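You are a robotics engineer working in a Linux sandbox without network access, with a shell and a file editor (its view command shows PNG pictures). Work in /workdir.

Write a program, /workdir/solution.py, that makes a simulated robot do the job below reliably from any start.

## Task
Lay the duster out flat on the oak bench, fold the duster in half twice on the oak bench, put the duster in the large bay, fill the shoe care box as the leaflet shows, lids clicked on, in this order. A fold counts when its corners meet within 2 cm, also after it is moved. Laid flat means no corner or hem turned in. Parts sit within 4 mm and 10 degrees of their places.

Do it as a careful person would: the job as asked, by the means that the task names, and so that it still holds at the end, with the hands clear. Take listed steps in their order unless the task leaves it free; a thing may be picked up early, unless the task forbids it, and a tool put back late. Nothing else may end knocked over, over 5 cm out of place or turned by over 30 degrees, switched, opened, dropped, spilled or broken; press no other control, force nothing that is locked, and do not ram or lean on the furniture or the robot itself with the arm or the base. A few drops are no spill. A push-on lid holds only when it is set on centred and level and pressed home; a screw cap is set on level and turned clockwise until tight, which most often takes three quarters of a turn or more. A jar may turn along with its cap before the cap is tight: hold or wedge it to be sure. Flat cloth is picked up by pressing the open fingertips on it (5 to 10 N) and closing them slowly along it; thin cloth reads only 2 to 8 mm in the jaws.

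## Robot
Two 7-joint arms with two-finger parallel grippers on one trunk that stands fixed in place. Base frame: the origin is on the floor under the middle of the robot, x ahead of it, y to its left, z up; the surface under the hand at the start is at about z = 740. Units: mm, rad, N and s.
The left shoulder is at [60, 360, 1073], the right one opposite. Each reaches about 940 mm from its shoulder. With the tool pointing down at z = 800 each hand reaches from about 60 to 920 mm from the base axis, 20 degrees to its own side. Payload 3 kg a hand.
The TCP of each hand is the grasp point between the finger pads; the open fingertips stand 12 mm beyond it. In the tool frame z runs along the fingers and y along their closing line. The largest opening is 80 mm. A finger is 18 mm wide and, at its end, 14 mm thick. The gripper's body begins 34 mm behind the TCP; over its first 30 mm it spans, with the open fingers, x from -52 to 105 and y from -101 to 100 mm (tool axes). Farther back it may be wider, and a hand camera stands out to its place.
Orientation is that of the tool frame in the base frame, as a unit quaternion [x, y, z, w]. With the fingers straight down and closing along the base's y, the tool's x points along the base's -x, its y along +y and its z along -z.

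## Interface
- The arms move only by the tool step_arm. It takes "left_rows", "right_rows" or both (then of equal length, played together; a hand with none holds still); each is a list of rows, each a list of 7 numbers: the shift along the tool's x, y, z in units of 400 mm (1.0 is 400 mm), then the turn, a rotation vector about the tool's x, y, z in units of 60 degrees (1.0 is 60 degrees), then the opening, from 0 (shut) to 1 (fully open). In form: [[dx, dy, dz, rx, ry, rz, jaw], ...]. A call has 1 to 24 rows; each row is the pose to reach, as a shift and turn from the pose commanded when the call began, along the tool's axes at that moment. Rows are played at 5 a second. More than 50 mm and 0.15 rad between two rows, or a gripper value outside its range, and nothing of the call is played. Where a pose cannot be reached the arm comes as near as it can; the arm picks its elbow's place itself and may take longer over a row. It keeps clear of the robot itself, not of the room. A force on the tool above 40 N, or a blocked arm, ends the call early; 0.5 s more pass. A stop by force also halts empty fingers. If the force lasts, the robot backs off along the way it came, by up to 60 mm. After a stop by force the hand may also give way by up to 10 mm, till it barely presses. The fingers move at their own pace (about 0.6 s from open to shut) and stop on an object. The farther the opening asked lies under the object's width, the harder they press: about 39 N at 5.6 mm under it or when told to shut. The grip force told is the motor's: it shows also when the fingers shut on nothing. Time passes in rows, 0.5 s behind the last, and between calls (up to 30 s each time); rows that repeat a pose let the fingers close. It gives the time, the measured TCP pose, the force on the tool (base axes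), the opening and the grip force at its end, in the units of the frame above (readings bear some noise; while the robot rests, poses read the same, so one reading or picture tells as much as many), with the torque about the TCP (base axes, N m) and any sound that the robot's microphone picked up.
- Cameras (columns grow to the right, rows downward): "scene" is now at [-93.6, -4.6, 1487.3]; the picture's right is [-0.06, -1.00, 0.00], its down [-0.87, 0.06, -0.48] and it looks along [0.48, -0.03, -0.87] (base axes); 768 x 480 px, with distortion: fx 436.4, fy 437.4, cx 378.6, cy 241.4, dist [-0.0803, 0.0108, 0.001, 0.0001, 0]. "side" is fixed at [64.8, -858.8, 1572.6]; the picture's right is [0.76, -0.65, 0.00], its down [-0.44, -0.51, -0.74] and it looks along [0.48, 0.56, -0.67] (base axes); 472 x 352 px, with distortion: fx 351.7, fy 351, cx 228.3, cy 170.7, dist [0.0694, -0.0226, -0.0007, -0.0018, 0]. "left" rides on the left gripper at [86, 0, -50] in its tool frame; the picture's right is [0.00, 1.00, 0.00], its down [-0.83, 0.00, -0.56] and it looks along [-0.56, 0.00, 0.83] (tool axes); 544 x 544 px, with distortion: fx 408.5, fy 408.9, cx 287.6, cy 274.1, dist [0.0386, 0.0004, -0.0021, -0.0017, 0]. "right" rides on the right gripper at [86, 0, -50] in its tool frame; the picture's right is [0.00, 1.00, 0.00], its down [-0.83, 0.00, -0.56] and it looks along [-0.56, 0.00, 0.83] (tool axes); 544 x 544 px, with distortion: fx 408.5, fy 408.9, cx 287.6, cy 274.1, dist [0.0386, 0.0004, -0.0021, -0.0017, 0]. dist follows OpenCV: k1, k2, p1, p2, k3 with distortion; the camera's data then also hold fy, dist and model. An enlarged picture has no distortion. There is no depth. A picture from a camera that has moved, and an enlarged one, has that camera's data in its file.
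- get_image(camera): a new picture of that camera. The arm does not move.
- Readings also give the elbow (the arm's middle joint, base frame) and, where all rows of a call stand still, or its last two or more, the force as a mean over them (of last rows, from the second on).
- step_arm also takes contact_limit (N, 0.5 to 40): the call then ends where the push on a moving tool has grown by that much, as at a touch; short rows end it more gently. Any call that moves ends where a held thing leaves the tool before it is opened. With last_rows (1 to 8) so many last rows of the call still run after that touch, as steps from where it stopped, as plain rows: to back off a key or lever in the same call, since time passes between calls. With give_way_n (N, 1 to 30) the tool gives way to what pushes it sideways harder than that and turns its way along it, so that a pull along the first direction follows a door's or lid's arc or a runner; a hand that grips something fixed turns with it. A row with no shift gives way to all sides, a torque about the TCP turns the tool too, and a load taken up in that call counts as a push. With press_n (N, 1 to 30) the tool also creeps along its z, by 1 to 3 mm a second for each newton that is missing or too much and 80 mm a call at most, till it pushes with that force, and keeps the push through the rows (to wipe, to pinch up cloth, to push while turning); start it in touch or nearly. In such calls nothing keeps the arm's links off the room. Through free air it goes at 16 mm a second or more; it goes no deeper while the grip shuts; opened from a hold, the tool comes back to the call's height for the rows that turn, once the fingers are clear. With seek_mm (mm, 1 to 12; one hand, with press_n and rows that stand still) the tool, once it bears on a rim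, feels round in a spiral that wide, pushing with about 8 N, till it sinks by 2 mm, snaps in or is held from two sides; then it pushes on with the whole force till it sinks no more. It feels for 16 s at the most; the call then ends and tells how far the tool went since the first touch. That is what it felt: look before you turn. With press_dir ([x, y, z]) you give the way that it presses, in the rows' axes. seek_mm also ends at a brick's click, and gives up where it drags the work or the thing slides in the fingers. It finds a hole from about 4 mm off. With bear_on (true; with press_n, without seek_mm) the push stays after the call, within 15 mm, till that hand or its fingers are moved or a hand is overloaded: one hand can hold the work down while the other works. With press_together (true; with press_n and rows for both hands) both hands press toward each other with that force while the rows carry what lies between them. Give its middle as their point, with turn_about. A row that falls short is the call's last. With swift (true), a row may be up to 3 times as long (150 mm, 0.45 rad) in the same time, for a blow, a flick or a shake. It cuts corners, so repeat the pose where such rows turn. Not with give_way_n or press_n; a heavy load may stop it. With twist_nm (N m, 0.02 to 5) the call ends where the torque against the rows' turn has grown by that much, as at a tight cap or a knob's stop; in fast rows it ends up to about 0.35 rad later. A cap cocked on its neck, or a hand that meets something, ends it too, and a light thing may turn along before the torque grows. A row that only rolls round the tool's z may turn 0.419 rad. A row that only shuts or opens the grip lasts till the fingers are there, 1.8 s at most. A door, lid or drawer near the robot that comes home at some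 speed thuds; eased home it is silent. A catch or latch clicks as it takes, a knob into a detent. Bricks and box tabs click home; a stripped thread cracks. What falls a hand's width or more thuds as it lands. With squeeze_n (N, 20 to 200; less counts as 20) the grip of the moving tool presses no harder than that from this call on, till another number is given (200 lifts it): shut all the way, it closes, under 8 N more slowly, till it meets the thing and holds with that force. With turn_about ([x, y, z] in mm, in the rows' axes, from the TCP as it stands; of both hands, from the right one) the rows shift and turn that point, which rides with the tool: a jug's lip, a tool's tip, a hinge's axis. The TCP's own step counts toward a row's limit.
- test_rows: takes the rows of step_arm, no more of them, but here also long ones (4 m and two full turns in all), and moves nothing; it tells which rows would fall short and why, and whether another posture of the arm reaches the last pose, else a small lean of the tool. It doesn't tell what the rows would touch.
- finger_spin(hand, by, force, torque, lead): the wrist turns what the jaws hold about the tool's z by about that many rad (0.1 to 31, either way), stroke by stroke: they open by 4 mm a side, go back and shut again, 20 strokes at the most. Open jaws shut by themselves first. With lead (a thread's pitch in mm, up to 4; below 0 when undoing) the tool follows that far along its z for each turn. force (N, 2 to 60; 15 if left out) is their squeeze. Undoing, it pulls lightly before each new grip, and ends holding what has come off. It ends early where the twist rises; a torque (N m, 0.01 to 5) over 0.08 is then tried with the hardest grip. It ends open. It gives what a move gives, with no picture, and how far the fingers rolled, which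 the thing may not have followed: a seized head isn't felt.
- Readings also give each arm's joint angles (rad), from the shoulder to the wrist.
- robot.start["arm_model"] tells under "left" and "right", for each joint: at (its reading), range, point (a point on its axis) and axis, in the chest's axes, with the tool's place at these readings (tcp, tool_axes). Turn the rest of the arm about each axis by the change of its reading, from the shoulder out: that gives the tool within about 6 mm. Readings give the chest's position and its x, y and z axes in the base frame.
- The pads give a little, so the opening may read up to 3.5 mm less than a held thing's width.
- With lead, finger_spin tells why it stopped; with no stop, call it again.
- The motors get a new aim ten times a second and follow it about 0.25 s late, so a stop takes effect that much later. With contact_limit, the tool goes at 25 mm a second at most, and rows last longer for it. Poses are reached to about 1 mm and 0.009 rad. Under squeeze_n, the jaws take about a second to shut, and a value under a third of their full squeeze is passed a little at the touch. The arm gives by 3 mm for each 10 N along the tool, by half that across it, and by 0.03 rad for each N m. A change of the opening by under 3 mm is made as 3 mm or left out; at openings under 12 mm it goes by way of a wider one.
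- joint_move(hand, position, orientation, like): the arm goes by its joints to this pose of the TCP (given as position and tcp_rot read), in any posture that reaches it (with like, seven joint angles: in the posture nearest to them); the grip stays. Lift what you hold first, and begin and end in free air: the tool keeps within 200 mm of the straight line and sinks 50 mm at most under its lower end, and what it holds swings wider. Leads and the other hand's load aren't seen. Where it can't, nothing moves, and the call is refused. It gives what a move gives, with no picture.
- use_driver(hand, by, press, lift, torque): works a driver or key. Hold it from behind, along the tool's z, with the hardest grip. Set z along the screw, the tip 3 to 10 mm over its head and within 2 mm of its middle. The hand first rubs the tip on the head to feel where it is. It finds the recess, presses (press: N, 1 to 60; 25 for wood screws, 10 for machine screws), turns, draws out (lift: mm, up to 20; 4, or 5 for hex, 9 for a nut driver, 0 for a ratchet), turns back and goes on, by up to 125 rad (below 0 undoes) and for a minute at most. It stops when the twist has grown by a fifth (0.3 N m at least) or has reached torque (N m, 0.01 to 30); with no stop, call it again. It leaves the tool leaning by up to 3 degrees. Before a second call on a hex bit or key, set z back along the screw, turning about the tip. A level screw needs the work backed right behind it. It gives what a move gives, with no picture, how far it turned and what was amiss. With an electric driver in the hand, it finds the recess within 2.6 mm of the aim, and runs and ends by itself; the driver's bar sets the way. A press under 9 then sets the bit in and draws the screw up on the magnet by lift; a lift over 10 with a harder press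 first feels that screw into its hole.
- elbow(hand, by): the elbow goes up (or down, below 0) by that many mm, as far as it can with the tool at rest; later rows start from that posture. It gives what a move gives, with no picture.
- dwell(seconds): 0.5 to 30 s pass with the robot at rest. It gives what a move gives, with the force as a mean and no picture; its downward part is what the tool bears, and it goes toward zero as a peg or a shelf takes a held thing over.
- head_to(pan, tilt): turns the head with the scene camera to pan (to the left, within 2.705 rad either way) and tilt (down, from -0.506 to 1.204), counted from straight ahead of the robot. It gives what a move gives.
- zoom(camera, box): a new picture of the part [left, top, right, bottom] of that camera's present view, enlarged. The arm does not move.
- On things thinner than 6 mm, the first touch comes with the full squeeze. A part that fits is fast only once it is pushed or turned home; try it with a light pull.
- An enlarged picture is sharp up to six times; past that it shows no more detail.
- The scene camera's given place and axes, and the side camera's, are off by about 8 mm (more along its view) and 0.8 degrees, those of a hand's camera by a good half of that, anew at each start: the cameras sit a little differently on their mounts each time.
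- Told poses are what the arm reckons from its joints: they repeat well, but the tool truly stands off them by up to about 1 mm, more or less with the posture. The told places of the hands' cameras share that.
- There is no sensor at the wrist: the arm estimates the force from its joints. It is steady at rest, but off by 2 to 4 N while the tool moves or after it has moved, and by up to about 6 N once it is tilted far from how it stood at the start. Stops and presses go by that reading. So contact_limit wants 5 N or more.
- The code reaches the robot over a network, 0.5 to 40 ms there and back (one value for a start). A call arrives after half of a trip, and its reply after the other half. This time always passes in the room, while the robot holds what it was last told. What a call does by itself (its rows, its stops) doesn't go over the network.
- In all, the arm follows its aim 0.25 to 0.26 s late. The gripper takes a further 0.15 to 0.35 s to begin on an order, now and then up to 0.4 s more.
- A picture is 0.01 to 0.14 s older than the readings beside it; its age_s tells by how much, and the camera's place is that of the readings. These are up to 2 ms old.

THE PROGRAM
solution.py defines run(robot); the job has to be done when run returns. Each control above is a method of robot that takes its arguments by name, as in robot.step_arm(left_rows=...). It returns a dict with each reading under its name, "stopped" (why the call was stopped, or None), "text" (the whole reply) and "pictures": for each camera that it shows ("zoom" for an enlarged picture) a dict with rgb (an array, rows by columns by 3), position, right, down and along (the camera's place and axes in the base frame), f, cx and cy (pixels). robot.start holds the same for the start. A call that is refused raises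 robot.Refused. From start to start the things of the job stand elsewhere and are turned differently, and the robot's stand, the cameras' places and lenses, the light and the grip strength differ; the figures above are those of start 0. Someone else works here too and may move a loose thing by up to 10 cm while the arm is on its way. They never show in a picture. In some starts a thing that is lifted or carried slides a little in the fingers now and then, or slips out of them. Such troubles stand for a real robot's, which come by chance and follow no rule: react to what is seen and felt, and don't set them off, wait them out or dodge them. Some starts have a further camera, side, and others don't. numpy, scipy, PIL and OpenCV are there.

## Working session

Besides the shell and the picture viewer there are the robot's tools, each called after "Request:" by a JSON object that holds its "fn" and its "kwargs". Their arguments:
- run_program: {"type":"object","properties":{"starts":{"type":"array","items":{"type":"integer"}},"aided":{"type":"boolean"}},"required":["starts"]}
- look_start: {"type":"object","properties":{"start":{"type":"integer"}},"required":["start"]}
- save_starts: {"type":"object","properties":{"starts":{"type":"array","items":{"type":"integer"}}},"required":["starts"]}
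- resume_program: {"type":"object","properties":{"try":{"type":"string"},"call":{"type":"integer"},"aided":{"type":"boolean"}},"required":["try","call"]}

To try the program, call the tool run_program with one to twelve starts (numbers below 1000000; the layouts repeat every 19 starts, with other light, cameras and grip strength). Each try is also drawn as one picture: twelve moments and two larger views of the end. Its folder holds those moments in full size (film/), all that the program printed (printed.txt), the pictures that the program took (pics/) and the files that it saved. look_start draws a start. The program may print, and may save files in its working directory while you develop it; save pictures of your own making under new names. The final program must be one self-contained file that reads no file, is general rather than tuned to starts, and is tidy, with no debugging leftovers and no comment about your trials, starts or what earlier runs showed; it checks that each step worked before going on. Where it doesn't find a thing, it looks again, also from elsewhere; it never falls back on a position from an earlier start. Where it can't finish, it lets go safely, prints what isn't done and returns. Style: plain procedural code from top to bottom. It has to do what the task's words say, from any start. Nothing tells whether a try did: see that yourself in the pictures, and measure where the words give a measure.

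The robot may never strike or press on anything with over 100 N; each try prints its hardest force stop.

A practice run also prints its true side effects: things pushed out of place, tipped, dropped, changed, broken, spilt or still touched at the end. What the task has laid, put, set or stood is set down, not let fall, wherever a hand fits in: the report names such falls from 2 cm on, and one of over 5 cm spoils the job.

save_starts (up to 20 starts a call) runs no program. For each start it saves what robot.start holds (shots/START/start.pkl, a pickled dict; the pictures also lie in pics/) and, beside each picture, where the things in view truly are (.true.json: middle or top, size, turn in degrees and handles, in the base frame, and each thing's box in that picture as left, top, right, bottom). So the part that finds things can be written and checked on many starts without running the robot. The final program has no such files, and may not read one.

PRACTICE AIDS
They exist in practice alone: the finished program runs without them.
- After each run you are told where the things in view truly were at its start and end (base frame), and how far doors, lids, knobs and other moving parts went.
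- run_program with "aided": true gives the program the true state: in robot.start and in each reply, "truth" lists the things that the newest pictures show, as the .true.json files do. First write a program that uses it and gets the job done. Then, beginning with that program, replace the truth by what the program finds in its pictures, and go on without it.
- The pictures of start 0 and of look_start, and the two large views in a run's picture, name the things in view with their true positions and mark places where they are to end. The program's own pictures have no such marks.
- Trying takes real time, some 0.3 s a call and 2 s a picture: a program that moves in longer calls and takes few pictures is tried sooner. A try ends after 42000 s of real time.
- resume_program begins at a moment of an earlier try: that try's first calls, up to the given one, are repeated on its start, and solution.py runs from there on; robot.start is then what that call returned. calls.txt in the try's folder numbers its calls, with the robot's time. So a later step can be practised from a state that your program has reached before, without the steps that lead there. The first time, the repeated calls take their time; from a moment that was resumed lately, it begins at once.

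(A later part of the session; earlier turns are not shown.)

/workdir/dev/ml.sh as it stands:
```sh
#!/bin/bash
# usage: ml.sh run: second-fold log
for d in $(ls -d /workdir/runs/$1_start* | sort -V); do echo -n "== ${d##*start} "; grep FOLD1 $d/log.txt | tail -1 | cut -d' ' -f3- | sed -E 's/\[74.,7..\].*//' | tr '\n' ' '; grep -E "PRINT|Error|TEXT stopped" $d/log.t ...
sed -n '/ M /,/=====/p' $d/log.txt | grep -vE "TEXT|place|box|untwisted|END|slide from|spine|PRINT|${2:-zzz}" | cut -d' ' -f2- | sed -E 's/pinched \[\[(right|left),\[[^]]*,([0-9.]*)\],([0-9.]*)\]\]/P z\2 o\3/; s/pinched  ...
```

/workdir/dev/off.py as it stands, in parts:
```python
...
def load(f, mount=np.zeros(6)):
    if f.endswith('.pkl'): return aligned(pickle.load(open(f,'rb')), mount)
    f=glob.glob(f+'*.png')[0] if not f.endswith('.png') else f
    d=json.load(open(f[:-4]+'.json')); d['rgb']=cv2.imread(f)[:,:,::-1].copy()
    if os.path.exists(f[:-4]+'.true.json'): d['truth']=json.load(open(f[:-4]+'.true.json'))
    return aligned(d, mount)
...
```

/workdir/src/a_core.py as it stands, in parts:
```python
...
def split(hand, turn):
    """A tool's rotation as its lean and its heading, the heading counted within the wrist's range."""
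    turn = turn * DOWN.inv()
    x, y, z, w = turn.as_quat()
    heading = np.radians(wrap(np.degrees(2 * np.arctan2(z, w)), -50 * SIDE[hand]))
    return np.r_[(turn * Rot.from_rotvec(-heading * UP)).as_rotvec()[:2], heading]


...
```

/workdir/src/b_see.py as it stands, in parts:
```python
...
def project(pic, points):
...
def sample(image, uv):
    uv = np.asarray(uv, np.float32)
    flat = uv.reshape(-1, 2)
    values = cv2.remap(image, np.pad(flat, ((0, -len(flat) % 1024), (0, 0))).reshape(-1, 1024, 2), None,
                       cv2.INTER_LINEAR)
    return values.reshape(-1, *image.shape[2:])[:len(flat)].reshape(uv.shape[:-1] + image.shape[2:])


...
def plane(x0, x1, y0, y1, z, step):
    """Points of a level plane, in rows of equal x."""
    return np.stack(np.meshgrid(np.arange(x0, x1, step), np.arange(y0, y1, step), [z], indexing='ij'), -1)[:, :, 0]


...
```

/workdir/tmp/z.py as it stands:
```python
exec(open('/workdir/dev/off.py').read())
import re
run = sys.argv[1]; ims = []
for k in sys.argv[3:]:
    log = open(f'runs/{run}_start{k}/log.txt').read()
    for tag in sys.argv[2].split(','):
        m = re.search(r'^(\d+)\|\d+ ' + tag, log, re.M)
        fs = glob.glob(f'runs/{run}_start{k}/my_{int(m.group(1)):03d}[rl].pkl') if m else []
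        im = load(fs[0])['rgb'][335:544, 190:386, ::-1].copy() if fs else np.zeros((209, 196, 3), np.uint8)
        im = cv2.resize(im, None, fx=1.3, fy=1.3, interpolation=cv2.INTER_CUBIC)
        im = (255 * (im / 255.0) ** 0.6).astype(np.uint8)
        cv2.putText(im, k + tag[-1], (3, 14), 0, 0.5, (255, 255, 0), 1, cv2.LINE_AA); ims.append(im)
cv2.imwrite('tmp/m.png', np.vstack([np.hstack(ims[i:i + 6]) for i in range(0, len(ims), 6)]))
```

View /workdir/tmp/m.png

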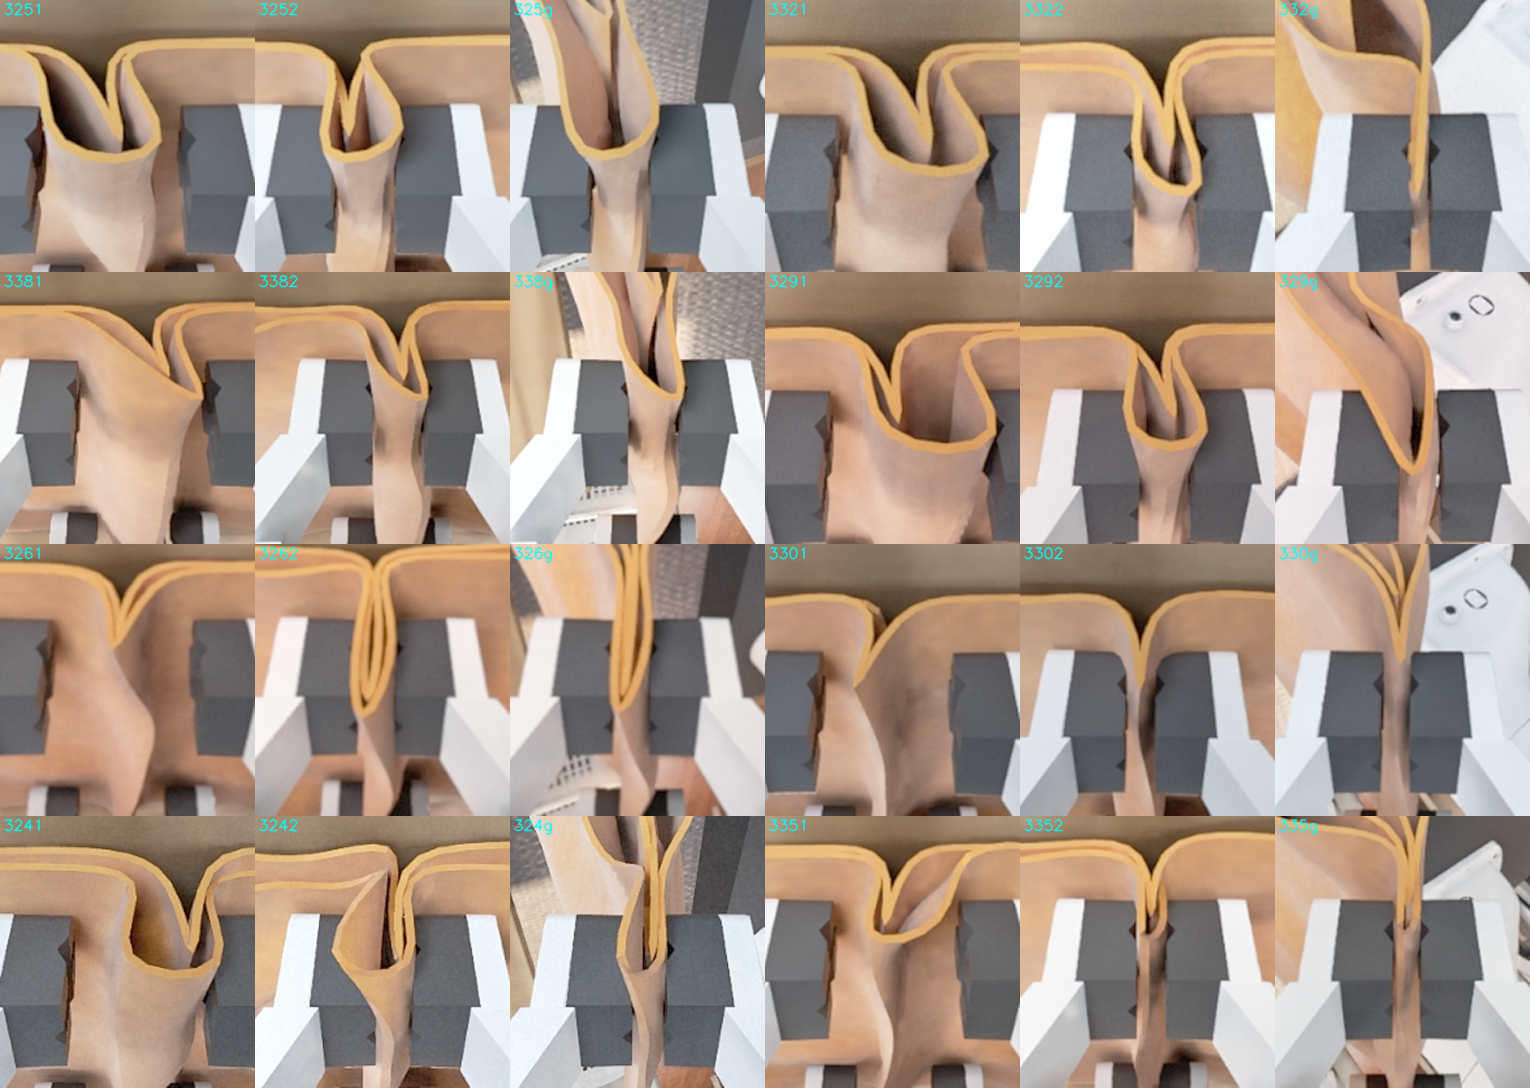

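```bash
cd /workdir && dev/ml.sh 056 "moments|closed1" | cut -c1-170 | grep -v "^  $"
```

```text
== 266 L[-9,-10,12] R[-3,8,0] M 24 30 true-est 3.8; closed2 [T[119,-9,1],3[123,0,1],2[-112,-27,1],B[-115,-18,13]]
  P 4.1 3.7; hang [T[23,-11,38],3[8,1,27],2[2,-20,44],B[-21,-7,42]]
  [3.9,3.7]; landed2 [T[116,-20,2],3[122,-11,1],2[97,-27,3],B[94,-25,1]]
  S33/33[[-6,-9,1],[-29,-16,0],[-27,-18,3]] (154,153,157,149],12,1]
  S34/34[[-6,-8,1],[-30,-15,0],[-28,-16,3]] (146,170,163,146],10,82]
  P z759.2 o2.1; bay S38/38[[-30,-22,4],[-30,-18,0],[-30,-22,2]]
== 267 L[3,-14,19] R[5,7,2] M 13 18 true-est 3.9; closed2 [T[115,-20,2],3[111,-13,1],2[-109,-28,1],B[-103,-16,19]]
  P 6.3 4.5; hang [T[18,-22,32],3[0,-11,30],2[-5,-21,32],B[-23,-7,46]]
  [6.3,4.5]; landed2 [T[119,-18,5],3[117,-10,1],2[110,-18,1],B[78,-10,1]]
  S40/40[[1,-8,4],[-38,-3,0],[-7,-8,0]] (151,158,156,150],11,2]
  S40/40[[1,-8,3],[-38,-1,0],[-6,-9,0]] (151,169,157,152],12,96]
  P z760.2 o3.9; bay S9/9[[1,-6,2],[-4,-8,-3],[-3,-6,-1]]; 
== 268 L[-3,-10,12] R[-4,7,0] M 13 28 true-est 1.8; closed2 [T[116,-22,1],3[117,-16,1],2[-112,-24,1],B[-111,-16,13]]
  P 5.0 5.0; hang [T[14,-24,44],3[5,-15,36],2[-3,-23,38],B[-18,-15,43]]
  [5.0,5.0]; landed2 [T[114,-24,4],3[116,-18,2],2[112,-20,1],B[87,-9,1]]
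  S30/30[[-2,-5,1],[-29,7,-1],[-4,-3,-1]] (147,146,146,147],7,3]
  S30/30[[-3,-6,1],[-29,8,-1],[-4,-4,-1]] (148,156,150,145],11,82]
  P z759.4 o3.5; bay S7/5[[-1,-5,0],[-4,-2,-5],[-1,-2,-1]]
== 269 L[-8,-8,12] R[-2,7,0] M 24 30 true-est 2.9; closed2 [T[116,-20,1],3[114,-15,1],2[-114,-23,1],B[-118,-16,12]]
  P 3.7 4.0; hang [T[13,-25,44],3[2,-9,30],2[-3,-22,35],B[-22,-15,41]]
  [3.7,4.0]; landed2 [T[115,-20,1],3[120,-14,2],2[112,-24,1],B[89,-10,1]]
  S31/31[[-5,-7,-1],[-31,2,-2],[-8,-11,-2]] (146,152,149,146],7,2]
  S30/30[[-4,-7,-1],[-29,3,-2],[-7,-10,-2]] (146,166,151,145],8,72]
  P z760.8 o3.5; bay S12/10[[-2,-5,-1],[-6,-8,-6],[-5,-9,-2]]
== 270 L[-6,-8,12] R[-2,6,0] M 13 18 true-est 2.6; closed2 [T[114,-20,2],3[118,-11,1],2[-108,-25,1],B[-110,-17,14]]
  P 4.3 3.9; hang [T[19,-16,37],3[1,-3,25],2[-8,-16,33],B[-30,-4,37]]
  [4.2,3.9]; landed2 [T[115,-19,5],3[122,-8,1],2[107,-19,1],B[81,-5,1]]
  S41/41[[-8,-11,4],[-41,2,0],[-15,-11,0]] (146,148,156,148],11,1]
  S41/41[[-8,-12,5],[-41,3,0],[-15,-12,0]] (147,162,158,150],10,81]
  P z760.0 o3.5; bay S11/10[[-3,-7,0],[-5,-8,-5],[-4,-10,-2]]
== 271 L[-7,-12,11] R[-2,4,0] M 13 28 true-est 2.9; closed2 [T[116,-20,1],3[118,-15,1],2[-113,-23,1],B[-116,-14,12]]
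  P 4.7 4.0; hang [T[17,-25,42],3[2,-12,31],2[-4,-20,33],B[-19,-12,40]]
  [4.7,4.0]; landed2 [T[119,-19,3],3[121,-12,4],2[117,-18,1],B[94,-6,1]]
  S29/29[[-4,-6,0],[-28,6,-3],[-5,-6,-2]] (144,146,147,148],7,0]
  S28/28[[-4,-6,-1],[-27,7,-3],[-4,-6,-3]] (147,152,153,144],9,82]
  P z760.3 o3.4; bay S9/5[[-1,-4,-1],[-4,-3,-7],[-2,-4,-2]]
== 272 L[-10,-7,12] R[-9,19,0]   TEXT stopped in row 4 (left hand): the force on the tool p;M 24 30 true-est -0.51; closed2 [T[111,-23,1],3[117,-4,1],2[-115,-17,1],B[-120
  P 4.1 3.0; hang [T[16,-24,44],3[6,-3,32],2[-4,-5,34],B[-24,-3,38]]
  [4.1,3.0]; landed2 [T[116,-18,1],3[121,0,3],2[112,-3,1],B[93,7,1]]
  S33/33[[-6,-16,-2],[-27,9,-2],[-9,-2,-2]] (156,158,145,145],13,-4]
  S32/32[[-7,-16,-3],[-28,9,-3],[-10,-2,-3]] (149,158,148,153],7,66]
  P z763.2 o3.7; bay S43/39[[-30,-24,18],[-2,-1,-5],[-2,0,-2]]
== 273 L[-6,-12,9] R[-4,4,4] M 13 18 true-est -0.79; closed2 [T[100,-25,3],3[112,-17,1],2[-111,-23,3],B[-116,-12,13]]
  P 4.4 4.0; hang [T[17,-28,48],3[-6,-14,31],2[-15,-19,31],B[-27,-11,34]]
  [4.4,4.0]; landed2 [T[100,-29,6],3[111,-17,4],2[105,-23,2],B[101,-19,1]]
  S16/16[[-11,-12,2],[-10,-3,-3],[-6,-6,-2]] (146,155,152,146],10,3]
  S17/17[[-12,-12,2],[-10,-2,-3],[-6,-6,-2]] (146,160,153,151],8,62]
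  P z759.9 o3.4; bay S8/7[[-5,-5,2],[-2,-1,-3],[-2,-4,-2]]
== 275 L[-3,-6,12] R[-2,7,0] M 13 28 true-est 3.0; closed2 [T[118,-17,1],3[128,-5,1],2[-125,-16,1],B[-120,-14,13]]
  P 3.0 4.8; hang [T[11,-14,33],3[-1,5,17],2[-7,-6,19],B[-25,-7,34]]
  [3.0,4.8]; landed2 [T[118,-20,2],3[133,-4,1],2[128,-14,1],B[93,-9,1]]
  S40/40[[-16,-14,2],[-40,-4,0],[-5,-10,0]] (147,146,157,148],9,-2]
  S39/39[[-16,-14,2],[-39,-2,0],[-6,-10,0]] (145,164,161,149],9,69]
  P z763.0 o3.5; bay S18/17[[-14,-10,-3],[-11,-7,-3],[-3,-7,-1]]
== 277 L[-4,-4,12] R[-2,9,4]   TEXT stopped in row 1 (left hand): the force on the tool p;M 24 30 true-est 1.1; closed2 [T[115,-16,3],3[116,-7,1],2[-116,-19,2],B[-119,-15
  P 5.1 3.3; hang [T[17,-16,39],3[3,-6,33],2[-1,-15,32],B[-17,-9,34]]
  [5.1,3.3]; landed2 [T[116,-18,6],3[118,-9,3],2[114,-14,1],B[108,-16,1]]
  S12/12[[-3,-8,3],[-10,-7,-2],[-4,-5,-2]] (150,148,144,150],10,0]
  S13/13[[-3,-9,4],[-10,-8,-2],[-4,-6,-2]] (148,159,148,159],5,66]
  P z759.8 o4.0; bay S6/6[[-2,-6,0],[-2,-4,-3],[-2,-4,-1]]
== 278 L[-10,-10,11] R[-4,9,2] M 13 18 true-est 1.6; closed2 [T[104,-22,1],3[115,-8,1],2[-112,-26,1],B[-118,-16,13]]
  P 5.9 4.7; hang [T[10,-26,46],3[-5,-11,30],2[-16,-23,34],B[-28,-14,36]]
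  [4.3,3.9]; landed2 [T[100,-24,7],3[109,-12,4],2[102,-22,2],B[97,-20,1]]
  S15/15[[-9,-12,3],[-12,-8,-3],[-8,-10,-2]] (150,149,148,148],9,1]
  S16/16[[-10,-12,3],[-13,-8,-3],[-8,-9,-2]] (148,160,151,153],9,64]
  P z760.0 o3.1; bay S13/13[[-6,-11,3],[-3,-6,-4],[-4,-8,-3]]
== 281 L[-2,-7,12] R[2,4,0] M 13 28 true-est 2.3; closed2 [T[116,-17,1],3[114,-13,1],2[-116,-26,1],B[-116,-19,13]]
  P 4.8 4.4; hang [T[13,-20,41],3[2,-10,37],2[-15,-23,37],B[-25,-11,41]]
  [4.8,3.7]; landed2 [T[116,-19,2],3[116,-13,3],2[114,-21,1],B[102,-18,1]]
  S16/16[[0,-6,0],[-15,-5,-1],[-3,-8,-1]] (145,147,148,146],9,2]
  S17/17[[0,-7,0],[-16,-6,-1],[-3,-9,-1]] (141,156,150,152],18,65]
  P z759.8 o2.0; bay S16/16[[-12,-10,-1],[-13,-9,-4],[-1,-9,-1]]
```

```bash
cd /workdir && python3 tmp/z.py 056 closed1,closed2,hang 267 268 270 271 273 275 278 281
```

```text
(no output)
```

View /workdir/tmp/m.png

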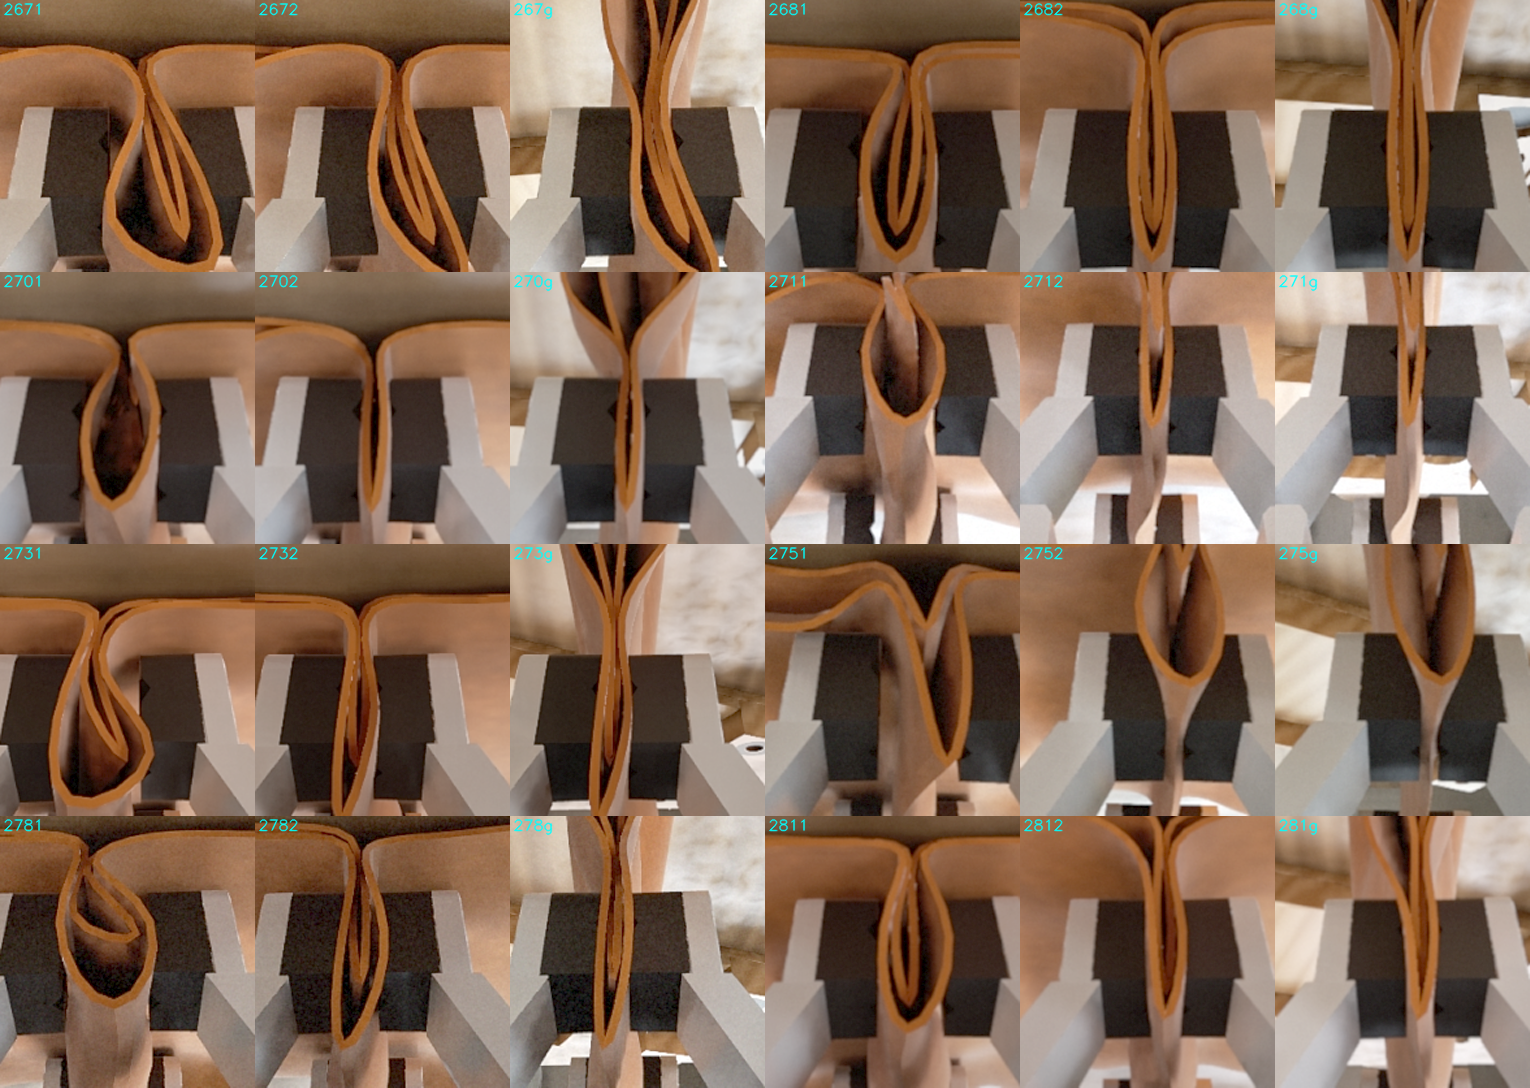

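```bash
cd /workdir && dev/ml.sh 058 "moments|closed1" | cut -c1-170 | grep -v "^  $" | awk '/^==/{n=0} {n++; if (n<=4) print}'; diff <(sed -n '/^def fold_middle/,/^def packet_seen/p' runs/058_start285/solution.py) <(sed -n '/^def fold_middle/,/^def packet_seen/p' dev/d_work_056.py.txt) | cut -c1-170
```

```text
== 285 L[5,4,13] R[-1,-6,0] M 0 true-est -0.63; closed2 [T[112,-21,1],3[110,-13,1],2[-115,-22,1],B[-119,-17,14]]
  P 3.1 3.8; hang [T[35,-18,49],3[25,-5,38],2[14,-21,39],B[-1,-15,39]]
  [3.1,3.6]; landed2 [T[114,-22,3],3[120,-10,3],2[110,-27,3],B[112,-29,1]]
  S21/21[[-6,-11,1],[-9,-18,-2],[-10,-17,0]] (151,153,159,149],9,182]
== 286 L[7,8,11] R[2,-8,0] M 20 true-est -1.9; closed2 [T[115,-19,1],3[114,-14,1],2[-113,-25,2],B[-117,-17,13]]
  P 3.9 3.9; hang [T[23,-24,46],3[3,-11,34],2[-2,-20,35],B[-15,-14,40]]
  [3.9,3.9]; landed2 [T[116,-24,3],3[125,-13,5],2[122,-21,3],B[117,-22,1]]
  S15/15[[-9,-12,-1],[-8,-10,-4],[-3,-8,-2]] (155,151,152,148],5,181]
== 287 L[9,9,12] R[3,-8,0] M 0 true-est -1.9; closed2 [T[116,-20,1],3[112,-14,1],2[-114,-23,1],B[-118,-15,14]]
  P 3.3 4.0; hang [T[24,-24,43],3[5,-12,35],2[-5,-29,45],B[-21,-15,41]]
  [3.3,4.0]; landed2 [T[114,-24,3],3[117,-15,3],2[103,-30,2],B[104,-28,1]]
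  S21/21[[-2,-8,0],[-12,-13,-2],[-14,-16,-1]] (155,155,164,150],9,185]
== 288 L[5,10,12] R[2,-2,0] PRINT Stopped the folded duster could not be picked up;M 20 true-est -0.46; closed2 [T[114,-21,1],3[116,-19,1],2[-113,-24,1],B[-116,-15,13]]
  P 3.9 3.9; hang [T[24,-29,60],3[15,-6,32],2[6,-14,32],B[-8,-5,36]]
  [3.9,3.7]; landed2 [T[110,-27,1],3[130,-11,4],2[124,-17,2],B[122,-15,1]]
  S25/25[[-20,-15,-3],[-8,-5,-3],[-4,-6,-2]] (152,160,156,148],12,178]
== 289 L[9,6,13] R[3,-8,0] M 0 true-est -0.91; closed2 [T[115,-17,1],3[121,-4,1],2[-114,-22,1],B[-118,-16,13]]
  P 3.5 3.9; hang [T[36,-14,48],3[24,8,34],2[12,-24,43],B[-1,-14,39]]
  [3.5,3.5]; landed2 [T[114,-16,3],3[125,4,1],2[105,-25,2],B[99,-26,1]]
  S40/40[[-11,-21,2],[-26,-30,0],[-19,-29,1]] (147,160,173,144],16,180]
== 290 L[3,2,-15] R[1,-10,-13][756,756] [[296,148,296,147],6,0]   TEXT stopped in row 1 (left hand): the force on the tool p;M 20 true-est 1.0; closed2 [T[-118,-18,3],3[-
  P 3.5 3.5; hang [T[9,-16,38],3[-1,-6,41],2[38,-18,47],B[19,-6,39]]
  [3.5,3.2]; landed2 [T[121,-21,2],3[118,-20,1],2[125,-16,20],B[123,-14,4]]
  S21/9[[3,-1,1],[5,7,3],[7,4,19]] (150,149,153,147],6,181]
== 291 L[0,3,12] R[-5,-5,0] M 0 true-est -1.7; closed2 [T[119,-15,1],3[115,-10,1],2[-118,-20,1],B[-116,-17,13]]
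  P 3.6 4.8; hang [T[36,-22,46],3[24,-9,38],2[16,-20,39],B[1,-15,43]]
  [3.4,4.6]; landed2 [T[114,-23,4],3[114,-16,4],2[111,-25,2],B[100,-28,1]]
  S19/18[[-1,-6,0],[-13,-13,-3],[-3,-9,-1]] (155,149,156,149],4,185]
== 292 L[9,13,12] R[5,-5,2] PRINT Stopped the folded duster could not be picked up;M 20 true-est 0.22; closed2 [T[113,-16,3],3[117,-11,1],2[-114,-21,1],B[-119,-9,13]]
  P 3.3 3.9; hang [T[32,-16,55],3[20,-4,45],2[8,-10,40],B[-6,0,41]]
  [3.0,3.9]; landed2 [T[120,-13,5],3[124,-5,2],2[120,0,2],B[117,3,1]]
  S17/16[[-6,-9,3],[-7,8,-1],[-5,4,0]] (156,153,158,147],8,176]
== 294 L[7,16,10] R[6,1,6] PRINT Stopped the duster does not lie folded in four;M 0 true-est 3.2; closed2 [T[111,-18,7],3[116,-20,1],2[-114,-18,1],B[-116,-6,11]]
  P 3.1 4.0; hang [T[15,-18,50],3[5,-17,39],2[-2,-10,37],B[-20,5,41]]
  [3.1,4.0]; landed2 [T[111,-19,3],3[122,-17,1],2[116,-3,2],B[115,9,1]]
  S28/28[[-9,-2,2],[-7,26,0],[-5,14,1]] (164,163,158,145],15,178]
== 296 L[8,11,11] R[7,-9,6] PRINT Stopped the folded duster could not be picked up;M 20 true-est 6.1; closed2 [T[113,-29,7],3[114,-20,1],2[-115,-17,2],B[-118,-9,13]]
  P 4.0 3.5; hang [T[42,-31,56],3[24,-11,37],2[18,-19,37],B[5,-12,40]]
  [4.0,3.5]; landed2 [T[122,-25,7],3[134,-7,3],2[130,-16,1],B[123,-20,1]]
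  S23/22[[-13,-18,4],[-11,-13,-2],[-4,-9,-2]] (147,155,162,147],9,179]
== 297 L[4,4,12] R[0,-8,0] PRINT Stopped the duster slipped or caught;M 0 true-est -2.6; closed2 [T[118,-18,1],3[118,-11,1],2[-114,-22,1],B[-117,-18,13]]
  P 3.9 5.0; hang [T[25,-22,46],3[17,-9,38],2[8,-20,40],B[-4,-11,39]]
  [3.8,4.8];   miss left [-44.1,-0.00,20.4] 0.07;   miss right [-34.5,0.90,16.7] 0.02; 
== 300 L[8,11,12] R[6,-2,2] M 20 true-est 0.96; closed2 [T[118,-17,3],3[126,-16,1],2[-113,-21,1],B[-116,-12,13]]
  P 3.1 4.4; hang [T[16,-24,44],3[6,-16,28],2[0,-15,42],B[-21,-3,44]]
  [3.1,4.4]; landed2 [T[120,-26,2],3[135,-18,1],2[114,-14,3],B[114,-13,1]]
  S23/23[[-14,-8,0],[-22,5,0],[-22,4,2]] (161,165,172,150],17,181]
2,4c2,4
<     """Lifts the strip by its middle, so that its halves hang together, and draws them over the bench's edge onto it."""
<     trail = (0, 20)[variant() % 2]
<     note('M', trail, 'true-est', (np.mean(true_things('duster')[0]['own_corners'], 0) - strip.middle)[0])
---
>     """Lifts the strip by its middle, so that its halves hang together, lays them down and gives the outline."""
>     narrow, height = ((24, 30), (13, 18), (13, 28))[variant() % 3]
>     note('M', narrow, height, 'true-est', (np.mean(true_things('duster')[0]['own_corners'], 0) - strip.middle)[0])
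6c6
<     middle = strip.middle + (width / 2 - 72) * unit(way - 90)
---
>     middle = strip.middle + (width / 2 - 72) * unit(way + 90)
9,10c9,12
<     play({hand: [(position(hand), now.turn[hand], jaw) for jaw in (80, 24)] for hand in HANDS}, press_n=7, squeeze_n=60)
<     go({hand: [(at(position(hand), BENCH + 30), None, max(24, opening(hand)))] for hand in HANDS})
---
>     note('moments', [(now.reading[hand + '_moment'][1], force(hand)[2], np.degrees(rotation(hand).apply([0, 1, 0])[2])) for hand in HANDS])
>     play({hand: [(position(hand), now.turn[hand], jaw) for jaw in (80, narrow)] for hand in HANDS}, press_n=7, squeeze_n=60)
>     note_hand('left', 'closed1')
>     go({hand: [(at(position(hand), BENCH + height), None, max(narrow, opening(hand)))] for hand in HANDS})
12c14
<     note_hand('right', 'closed2')
---
>     note_hand('left', 'closed2')
16d17
<     x, y, _ = (position('left') + position('right')) / 2
18,20c19,21
<     def held_at(x, z, way=0.0, least=0):
<         return {hand: (p, drawn_back(p, facing(way - 90 * SIDE[hand], 10), least), None)
<                 for hand in HANDS for p in [at([x, y, 0] + half * unit(way + 90 * SIDE[hand]), BENCH + z)]}
---
>     def held_at(middle, z, way=0.0):
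>         return {hand: (p, drawn_back(p, facing(way - 90 * SIDE[hand], 10)), None)
>                 for hand in HANDS for p in [at(middle + half * unit(way + 90 * SIDE[hand]), BENCH + z)]}
22,26c23,27
<     carry(together(held_at(x, 90, way), held_at(x, 175, way), held_at(now.edge - 35, 175, 0, trail)), 25)
<     note_hand('right', 'hang'); note([opening(hand) for hand in HANDS])
<     way = ((-35, 95), (0, 78), (60, 65), (125, 45), (160, 28))
<     carry(together(*(held_at(now.edge + x, z, 0, trail) for x, z in way)), 18)
<     note_hand('right', 'landed2')
---
>     middle, top, ahead = (position('left') + position('right')) / 2, work_place() + [20, 0, 0], unit(0)
>     carry(together(held_at(middle, 90, way), held_at(middle, 145 + height, way), *[held_at(top, 145 + height)] * 4), 25)
>     note_hand('left', 'hang'); note([opening(hand) for hand in HANDS])
>     carry(together(*(held_at(top - back * ahead, z) for back, z in ((0, 115 + height), (150, 75), (182, 45), (200, 28)))), 18)
>     note_hand('left', 'landed2')
30,31c31,32
<     now.duster = np.array([now.edge + 110, y, BENCH])
<     return packet_seen(180)
---
>     now.duster = at(top - 160 * ahead, BENCH)
>     return packet_seen(0)
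```

```bash
cd /workdir && dev/ml.sh 058 "moments|closed|hang|landed|pinched ..left" | cut -c1-190 | grep -v "^  $" | sed -E 's/\([0-9,]*\],[0-9]*,[-0-9]*\]//g'
```

```text
== 285 L[5,4,13] R[-1,-6,0] M 0 true-est -0.63; [3.1,3.6]; S21/21[[-6,-11,1],[-9,-18,-2],[-10,-17,0]] 
  P z760.5 o3.6; S20/20[[-5,-12,0],[-7,-19,-2],[-8,-18,0]] 
  S20/20[[-6,-11,0],[-9,-18,-2],[-9,-17,0]] 
  P z762.9 o2.9; bay S16/16[[-3,-11,-1],[-3,-15,-3],[-5,-15,-1]]
== 286 L[7,8,11] R[2,-8,0] M 20 true-est -1.9; [3.9,3.9]; S15/15[[-9,-12,-1],[-8,-10,-4],[-3,-8,-2]] 
  P z760.3 o0.00; P z759.3 o0.00; P z758.1 o2.1; S41/40[[-35,-21,-6],[-6,-12,-6],[-1,-10,-3]] 
  S42/41[[-35,-23,-6],[-6,-11,-6],[-1,-9,-3]] 
  P z759.9 o2.1; P z759.1 o2.1; P z757.3 o2.1; bay S49/48[[-38,-30,-6],[-5,-16,-6],[0,-13,-2]]
== 287 L[9,9,12] R[3,-8,0] M 0 true-est -1.9; [3.3,4.0]; S21/21[[-2,-8,0],[-12,-13,-2],[-14,-16,-1]] 
  P z760.1 o3.3; S18/18[[-3,-8,0],[-9,-12,-2],[-9,-15,0]] 
  S18/18[[-2,-9,1],[-9,-14,-2],[-11,-14,0]] 
  P z763.8 o2.6; P z759.7 o3.5; bay S14/14[[-1,-6,-1],[-3,-11,-5],[-6,-12,-2]]
== 288 L[5,10,12] R[2,-2,0] PRINT Stopped the folded duster could not be picked up;M 20 true-est -0.46; [3.9,3.7]; S25/25[[-20,-15,-3],[-8,-5,-3],[-4,-6,-2]] 
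  P z759.1 o0.00; P z758.8 o0.00; P z757.3 o0.00; S25/25[[-20,-15,-3],[-8,-5,-3],[-4,-6,-2]] 
  S25/25[[-20,-16,-3],[-8,-4,-3],[-5,-6,-2]] 
  P z759.9 o0.00; P z759.6 o0.00; P z757.6 o0.00; S25/25[[-20,-16,-3],[-8,-4,-3],[-5,-6,-2]] 
  P z759.2 o0.00; P z758.4 o0.00; P z758.2 o0.00; S25/25[[-20,-16,-3],[-8,-4,-3],[-5,-6,-2]] 
  P z759.5 o0.00; P z758.7 o0.00; P z757.8 o0.00; S25/25[[-20,-16,-3],[-8,-4,-3],[-5,-6,-2]] 
== 289 L[9,6,13] R[3,-8,0] M 0 true-est -0.91; [3.5,3.5]; S40/40[[-11,-21,2],[-26,-30,0],[-19,-29,1]] 
  P z761.9 o3.1; S37/37[[-12,-24,3],[-13,-35,-1],[-7,-33,1]] 
  S37/37[[-12,-24,3],[-13,-35,-1],[-7,-33,1]] 
  P z760.0 o2.0; P z759.1 o2.0; P z758.0 o2.0; bay S52/52[[-35,-39,-1],[-1,-38,-4],[0,-37,-1]]
== 290 L[3,2,-15] R[1,-10,-13][756,756] [[296,148,296,147],6,0]   TEXT stopped in row 1 (left hand): the force on the tool p;M 20 true-est 1.0; [3.5,3.2]; S21/9[[3,-1,1],[5,7,3],[7,4,19]] (1
  P z759.8 o2.0; P z758.9 o2.0; P z757.6 o2.0; S21/7[[3,-1,1],[4,6,3],[1,5,20]] 
  S21/8[[4,0,1],[5,6,3],[3,6,20]] 
  P z760.2 o2.0; P z758.6 o2.0; P z757.6 o2.0; bay S20/9[[1,-2,1],[0,5,5],[-3,5,19]]; 
== 291 L[0,3,12] R[-5,-5,0] M 0 true-est -1.7; [3.4,4.6]; S19/18[[-1,-6,0],[-13,-13,-3],[-3,-9,-1]] 
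  P z761.6 o3.2; S19/18[[-1,-6,0],[-13,-13,-3],[-3,-9,-1]] 
  S18/18[[-1,-7,0],[-13,-13,-3],[-2,-9,-1]] 
  P z761.3 o3.2; bay S11/10[[0,-6,-1],[-3,-10,-4],[-2,-9,-2]]
== 292 L[9,13,12] R[5,-5,2] PRINT Stopped the folded duster could not be picked up;M 20 true-est 0.22; [3.0,3.9]; S17/16[[-6,-9,3],[-7,8,-1],[-5,4,0]] 
  P z759.8 o1.8; P z759.4 o1.8; P z757.8 o2.4; S16/15[[-14,-5,4],[-4,2,-3],[-1,-1,-2]] 
  S17/16[[-15,-7,4],[-4,2,-3],[-1,0,-2]] 
  P z759.3 o0.00; P z758.9 o0.00; P z757.9 o0.00; S17/16[[-14,-8,3],[-4,2,-3],[-1,-1,-2]] 
  P z760.1 o0.00; P z759.4 o0.00; P z757.9 o0.00; S16/16[[-13,-8,3],[-4,2,-3],[0,-1,-2]] 
  P z759.8 o0.00; P z759.1 o0.00; P z758.3 o0.00; S16/16[[-13,-8,3],[-4,2,-3],[0,-1,-2]] 
== 294 L[7,16,10] R[6,1,6] PRINT Stopped the duster does not lie folded in four;M 0 true-est 3.2; [3.1,4.0]; S28/28[[-9,-2,2],[-7,26,0],[-5,14,1]] 
  P z760.5 o3.1; S49/49[[-26,-17,0],[1,24,0],[2,12,2]] 
  S48/48[[-25,-17,0],[1,24,0],[2,11,2]] 
  S48/48[[-25,-17,0],[1,24,0],[2,11,2]] 
== 296 L[8,11,11] R[7,-9,6] PRINT Stopped the folded duster could not be picked up;M 20 true-est 6.1; [4.0,3.5]; S23/22[[-13,-18,4],[-11,-13,-2],[-4,-9,-2]] 
  P z760.0 o0.00; P z759.0 o0.00; P z758.4 o0.00; S23/22[[-13,-18,4],[-11,-13,-2],[-4,-9,-2]] 
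  S22/21[[-13,-16,5],[-11,-13,-2],[-3,-10,-2]] 
  S21/21[[-13,-16,4],[-11,-12,-2],[-4,-8,-2]] 
  P z759.8 o0.00; P z758.7 o0.00; P z758.1 o0.00; S21/21[[-13,-16,4],[-11,-12,-2],[-4,-8,-2]] 
  P z760.6 o0.00; P z759.6 o0.00; P z758.4 o0.00; S21/21[[-13,-16,4],[-11,-12,-2],[-4,-8,-2]] 
  P z760.5 o0.00; P z758.7 o0.00; P z758.6 o0.00; S21/21[[-13,-16,4],[-11,-12,-2],[-4,-8,-2]] 
== 297 L[4,4,12] R[0,-8,0] PRINT Stopped the duster slipped or caught;M 0 true-est -2.6; [3.8,4.8];   miss left [-44.1,-0.00,20.4] 0.07;   miss right [-34.5,0.90,16.7] 0.02; 
== 300 L[8,11,12] R[6,-2,2] M 20 true-est 0.96; [3.1,4.4]; S23/23[[-14,-8,0],[-22,5,0],[-22,4,2]] 
  P z759.1 o2.0; P z759.2 o2.0; P z758.1 o2.0; S30/30[[-26,-13,0],[-23,4,0],[-22,3,2]] 
  S28/28[[-25,-13,0],[-22,3,0],[-21,3,2]] 
  P z759.9 o2.0; P z758.5 o2.0; P z758.1 o2.0; bay S35/35[[-30,-18,0],[-22,-1,0],[-23,-1,1]]
```

```bash
cd /workdir && cat > tmp/c3.py <<'E'
exec(open('/workdir/dev/off.py').read())
import re
ims=[]
for spec in sys.argv[1:]:
    run,k=spec.split('_')
    log=open(f'runs/{run}_start{k}/log.txt').read()
    for hand,c in (('right','c3'),('left','c0')):
        m=re.search(r'^(\d+)\|\d+ corner %s \[([-\d.]+),([-\d.]+).*%s'%(hand,c),log,re.M)
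        pic=load(f'runs/{run}_start{k}/my_{int(m.group(1)):03d}{hand[0]}.pkl')
        p=np.array([float(m.group(2)),float(m.group(3)),742])
        pts=plane(p[0]-75,p[0]+20,p[1]-(20 if hand=='right' else 75),p[1]+(75 if hand=='right' else 20),742,0.38)[::-1,::-1]
        im=sample(pic['rgb'],project(pic,pts))[...,::-1].copy()
        cv2.putText(im,k+c,(3,14),0,0.5,(255,255,0),1,cv2.LINE_AA); ims.append(im)
cv2.imwrite('tmp/m.png', np.vstack([np.hstack(ims[i:i + 6]) for i in range(0, len(ims), 6)]))
E
python3 tmp/c3.py 060_324 060_326 060_327 060_328 060_330 059_310 060_329 059_304 060_332; for s in 324 325 326 327 328 329 330 332 335 338; do grep -m1 "OPEN" runs/060_start$s/log.txt | cut -d' ' -f2-| cut -c1-120; done; grep OPEN runs/060_start323/log.txt | cut -c1-130
```

```text
OPEN 1.0 [[671,34,743],[380,27,741],[384,-267,748],[674,-249,741]] [[297,294,293,296],6,2]
OPEN 0.98 [[679,180,741],[388,183,741],[384,-112,747],[675,-105,741]] [[295,298,294,294],5,0]
OPEN 1.0 [[680,135,741],[388,133,741],[389,-161,748],[680,-149,741]] [[297,294,290,295],6,1]
OPEN 1.0 [[633,160,741],[342,157,741],[339,-136,747],[632,-128,741]] [[297,298,293,295],5,0]
OPEN 0.98 [[629,182,741],[339,181,741],[334,-112,746],[626,-104,741]] [[296,296,290,297],6,0]
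OPEN 0.99 [[571,188,744],[280,181,741],[284,-114,747],[576,-95,741]] [[299,296,294,296],6,2]
OPEN 1.0 [[575,149,741],[285,149,741],[281,-144,747],[573,-135,741]] [[298,297,295,295],5,0]
OPEN 0.98 [[623,189,745],[333,178,741],[337,-115,748],[628,-94,741]] [[297,298,292,296],7,2]
OPEN 0.99 [[578,25,741],[289,25,741],[284,-269,747],[577,-257,741]] [[296,295,293,296],6,0]
OPEN 0.99 [[709,179,741],[420,181,741],[414,-112,747],[707,-106,741]] [[298,297,289,294],7,0]
57|83 OPEN 0.84 [[606,127,741],[417,152,741],[288,-82,745],[575,-135,741]] [[306,295,216,289],22,-12]
57|83 OPEN 0.84 [[606,127,741],[417,152,741],[288,-82,745],[575,-135,741]] [[304,294,214,284],20,-12]
89|128 OPEN 0.81 [[333,77,749],[317,-95,741],[608,-108,745],[603,124,764]] [[291,255,295,229],15,0]
89|128 OPEN 0.81 [[333,77,749],[317,-95,741],[608,-108,745],[603,124,764]] [[288,252,293,226],14,0]
122|176 OPEN 0.99 [[291,-144,741],[575,-132,741],[571,159,745],[291,148,741]] [[292,296,295,297],9,2]
```

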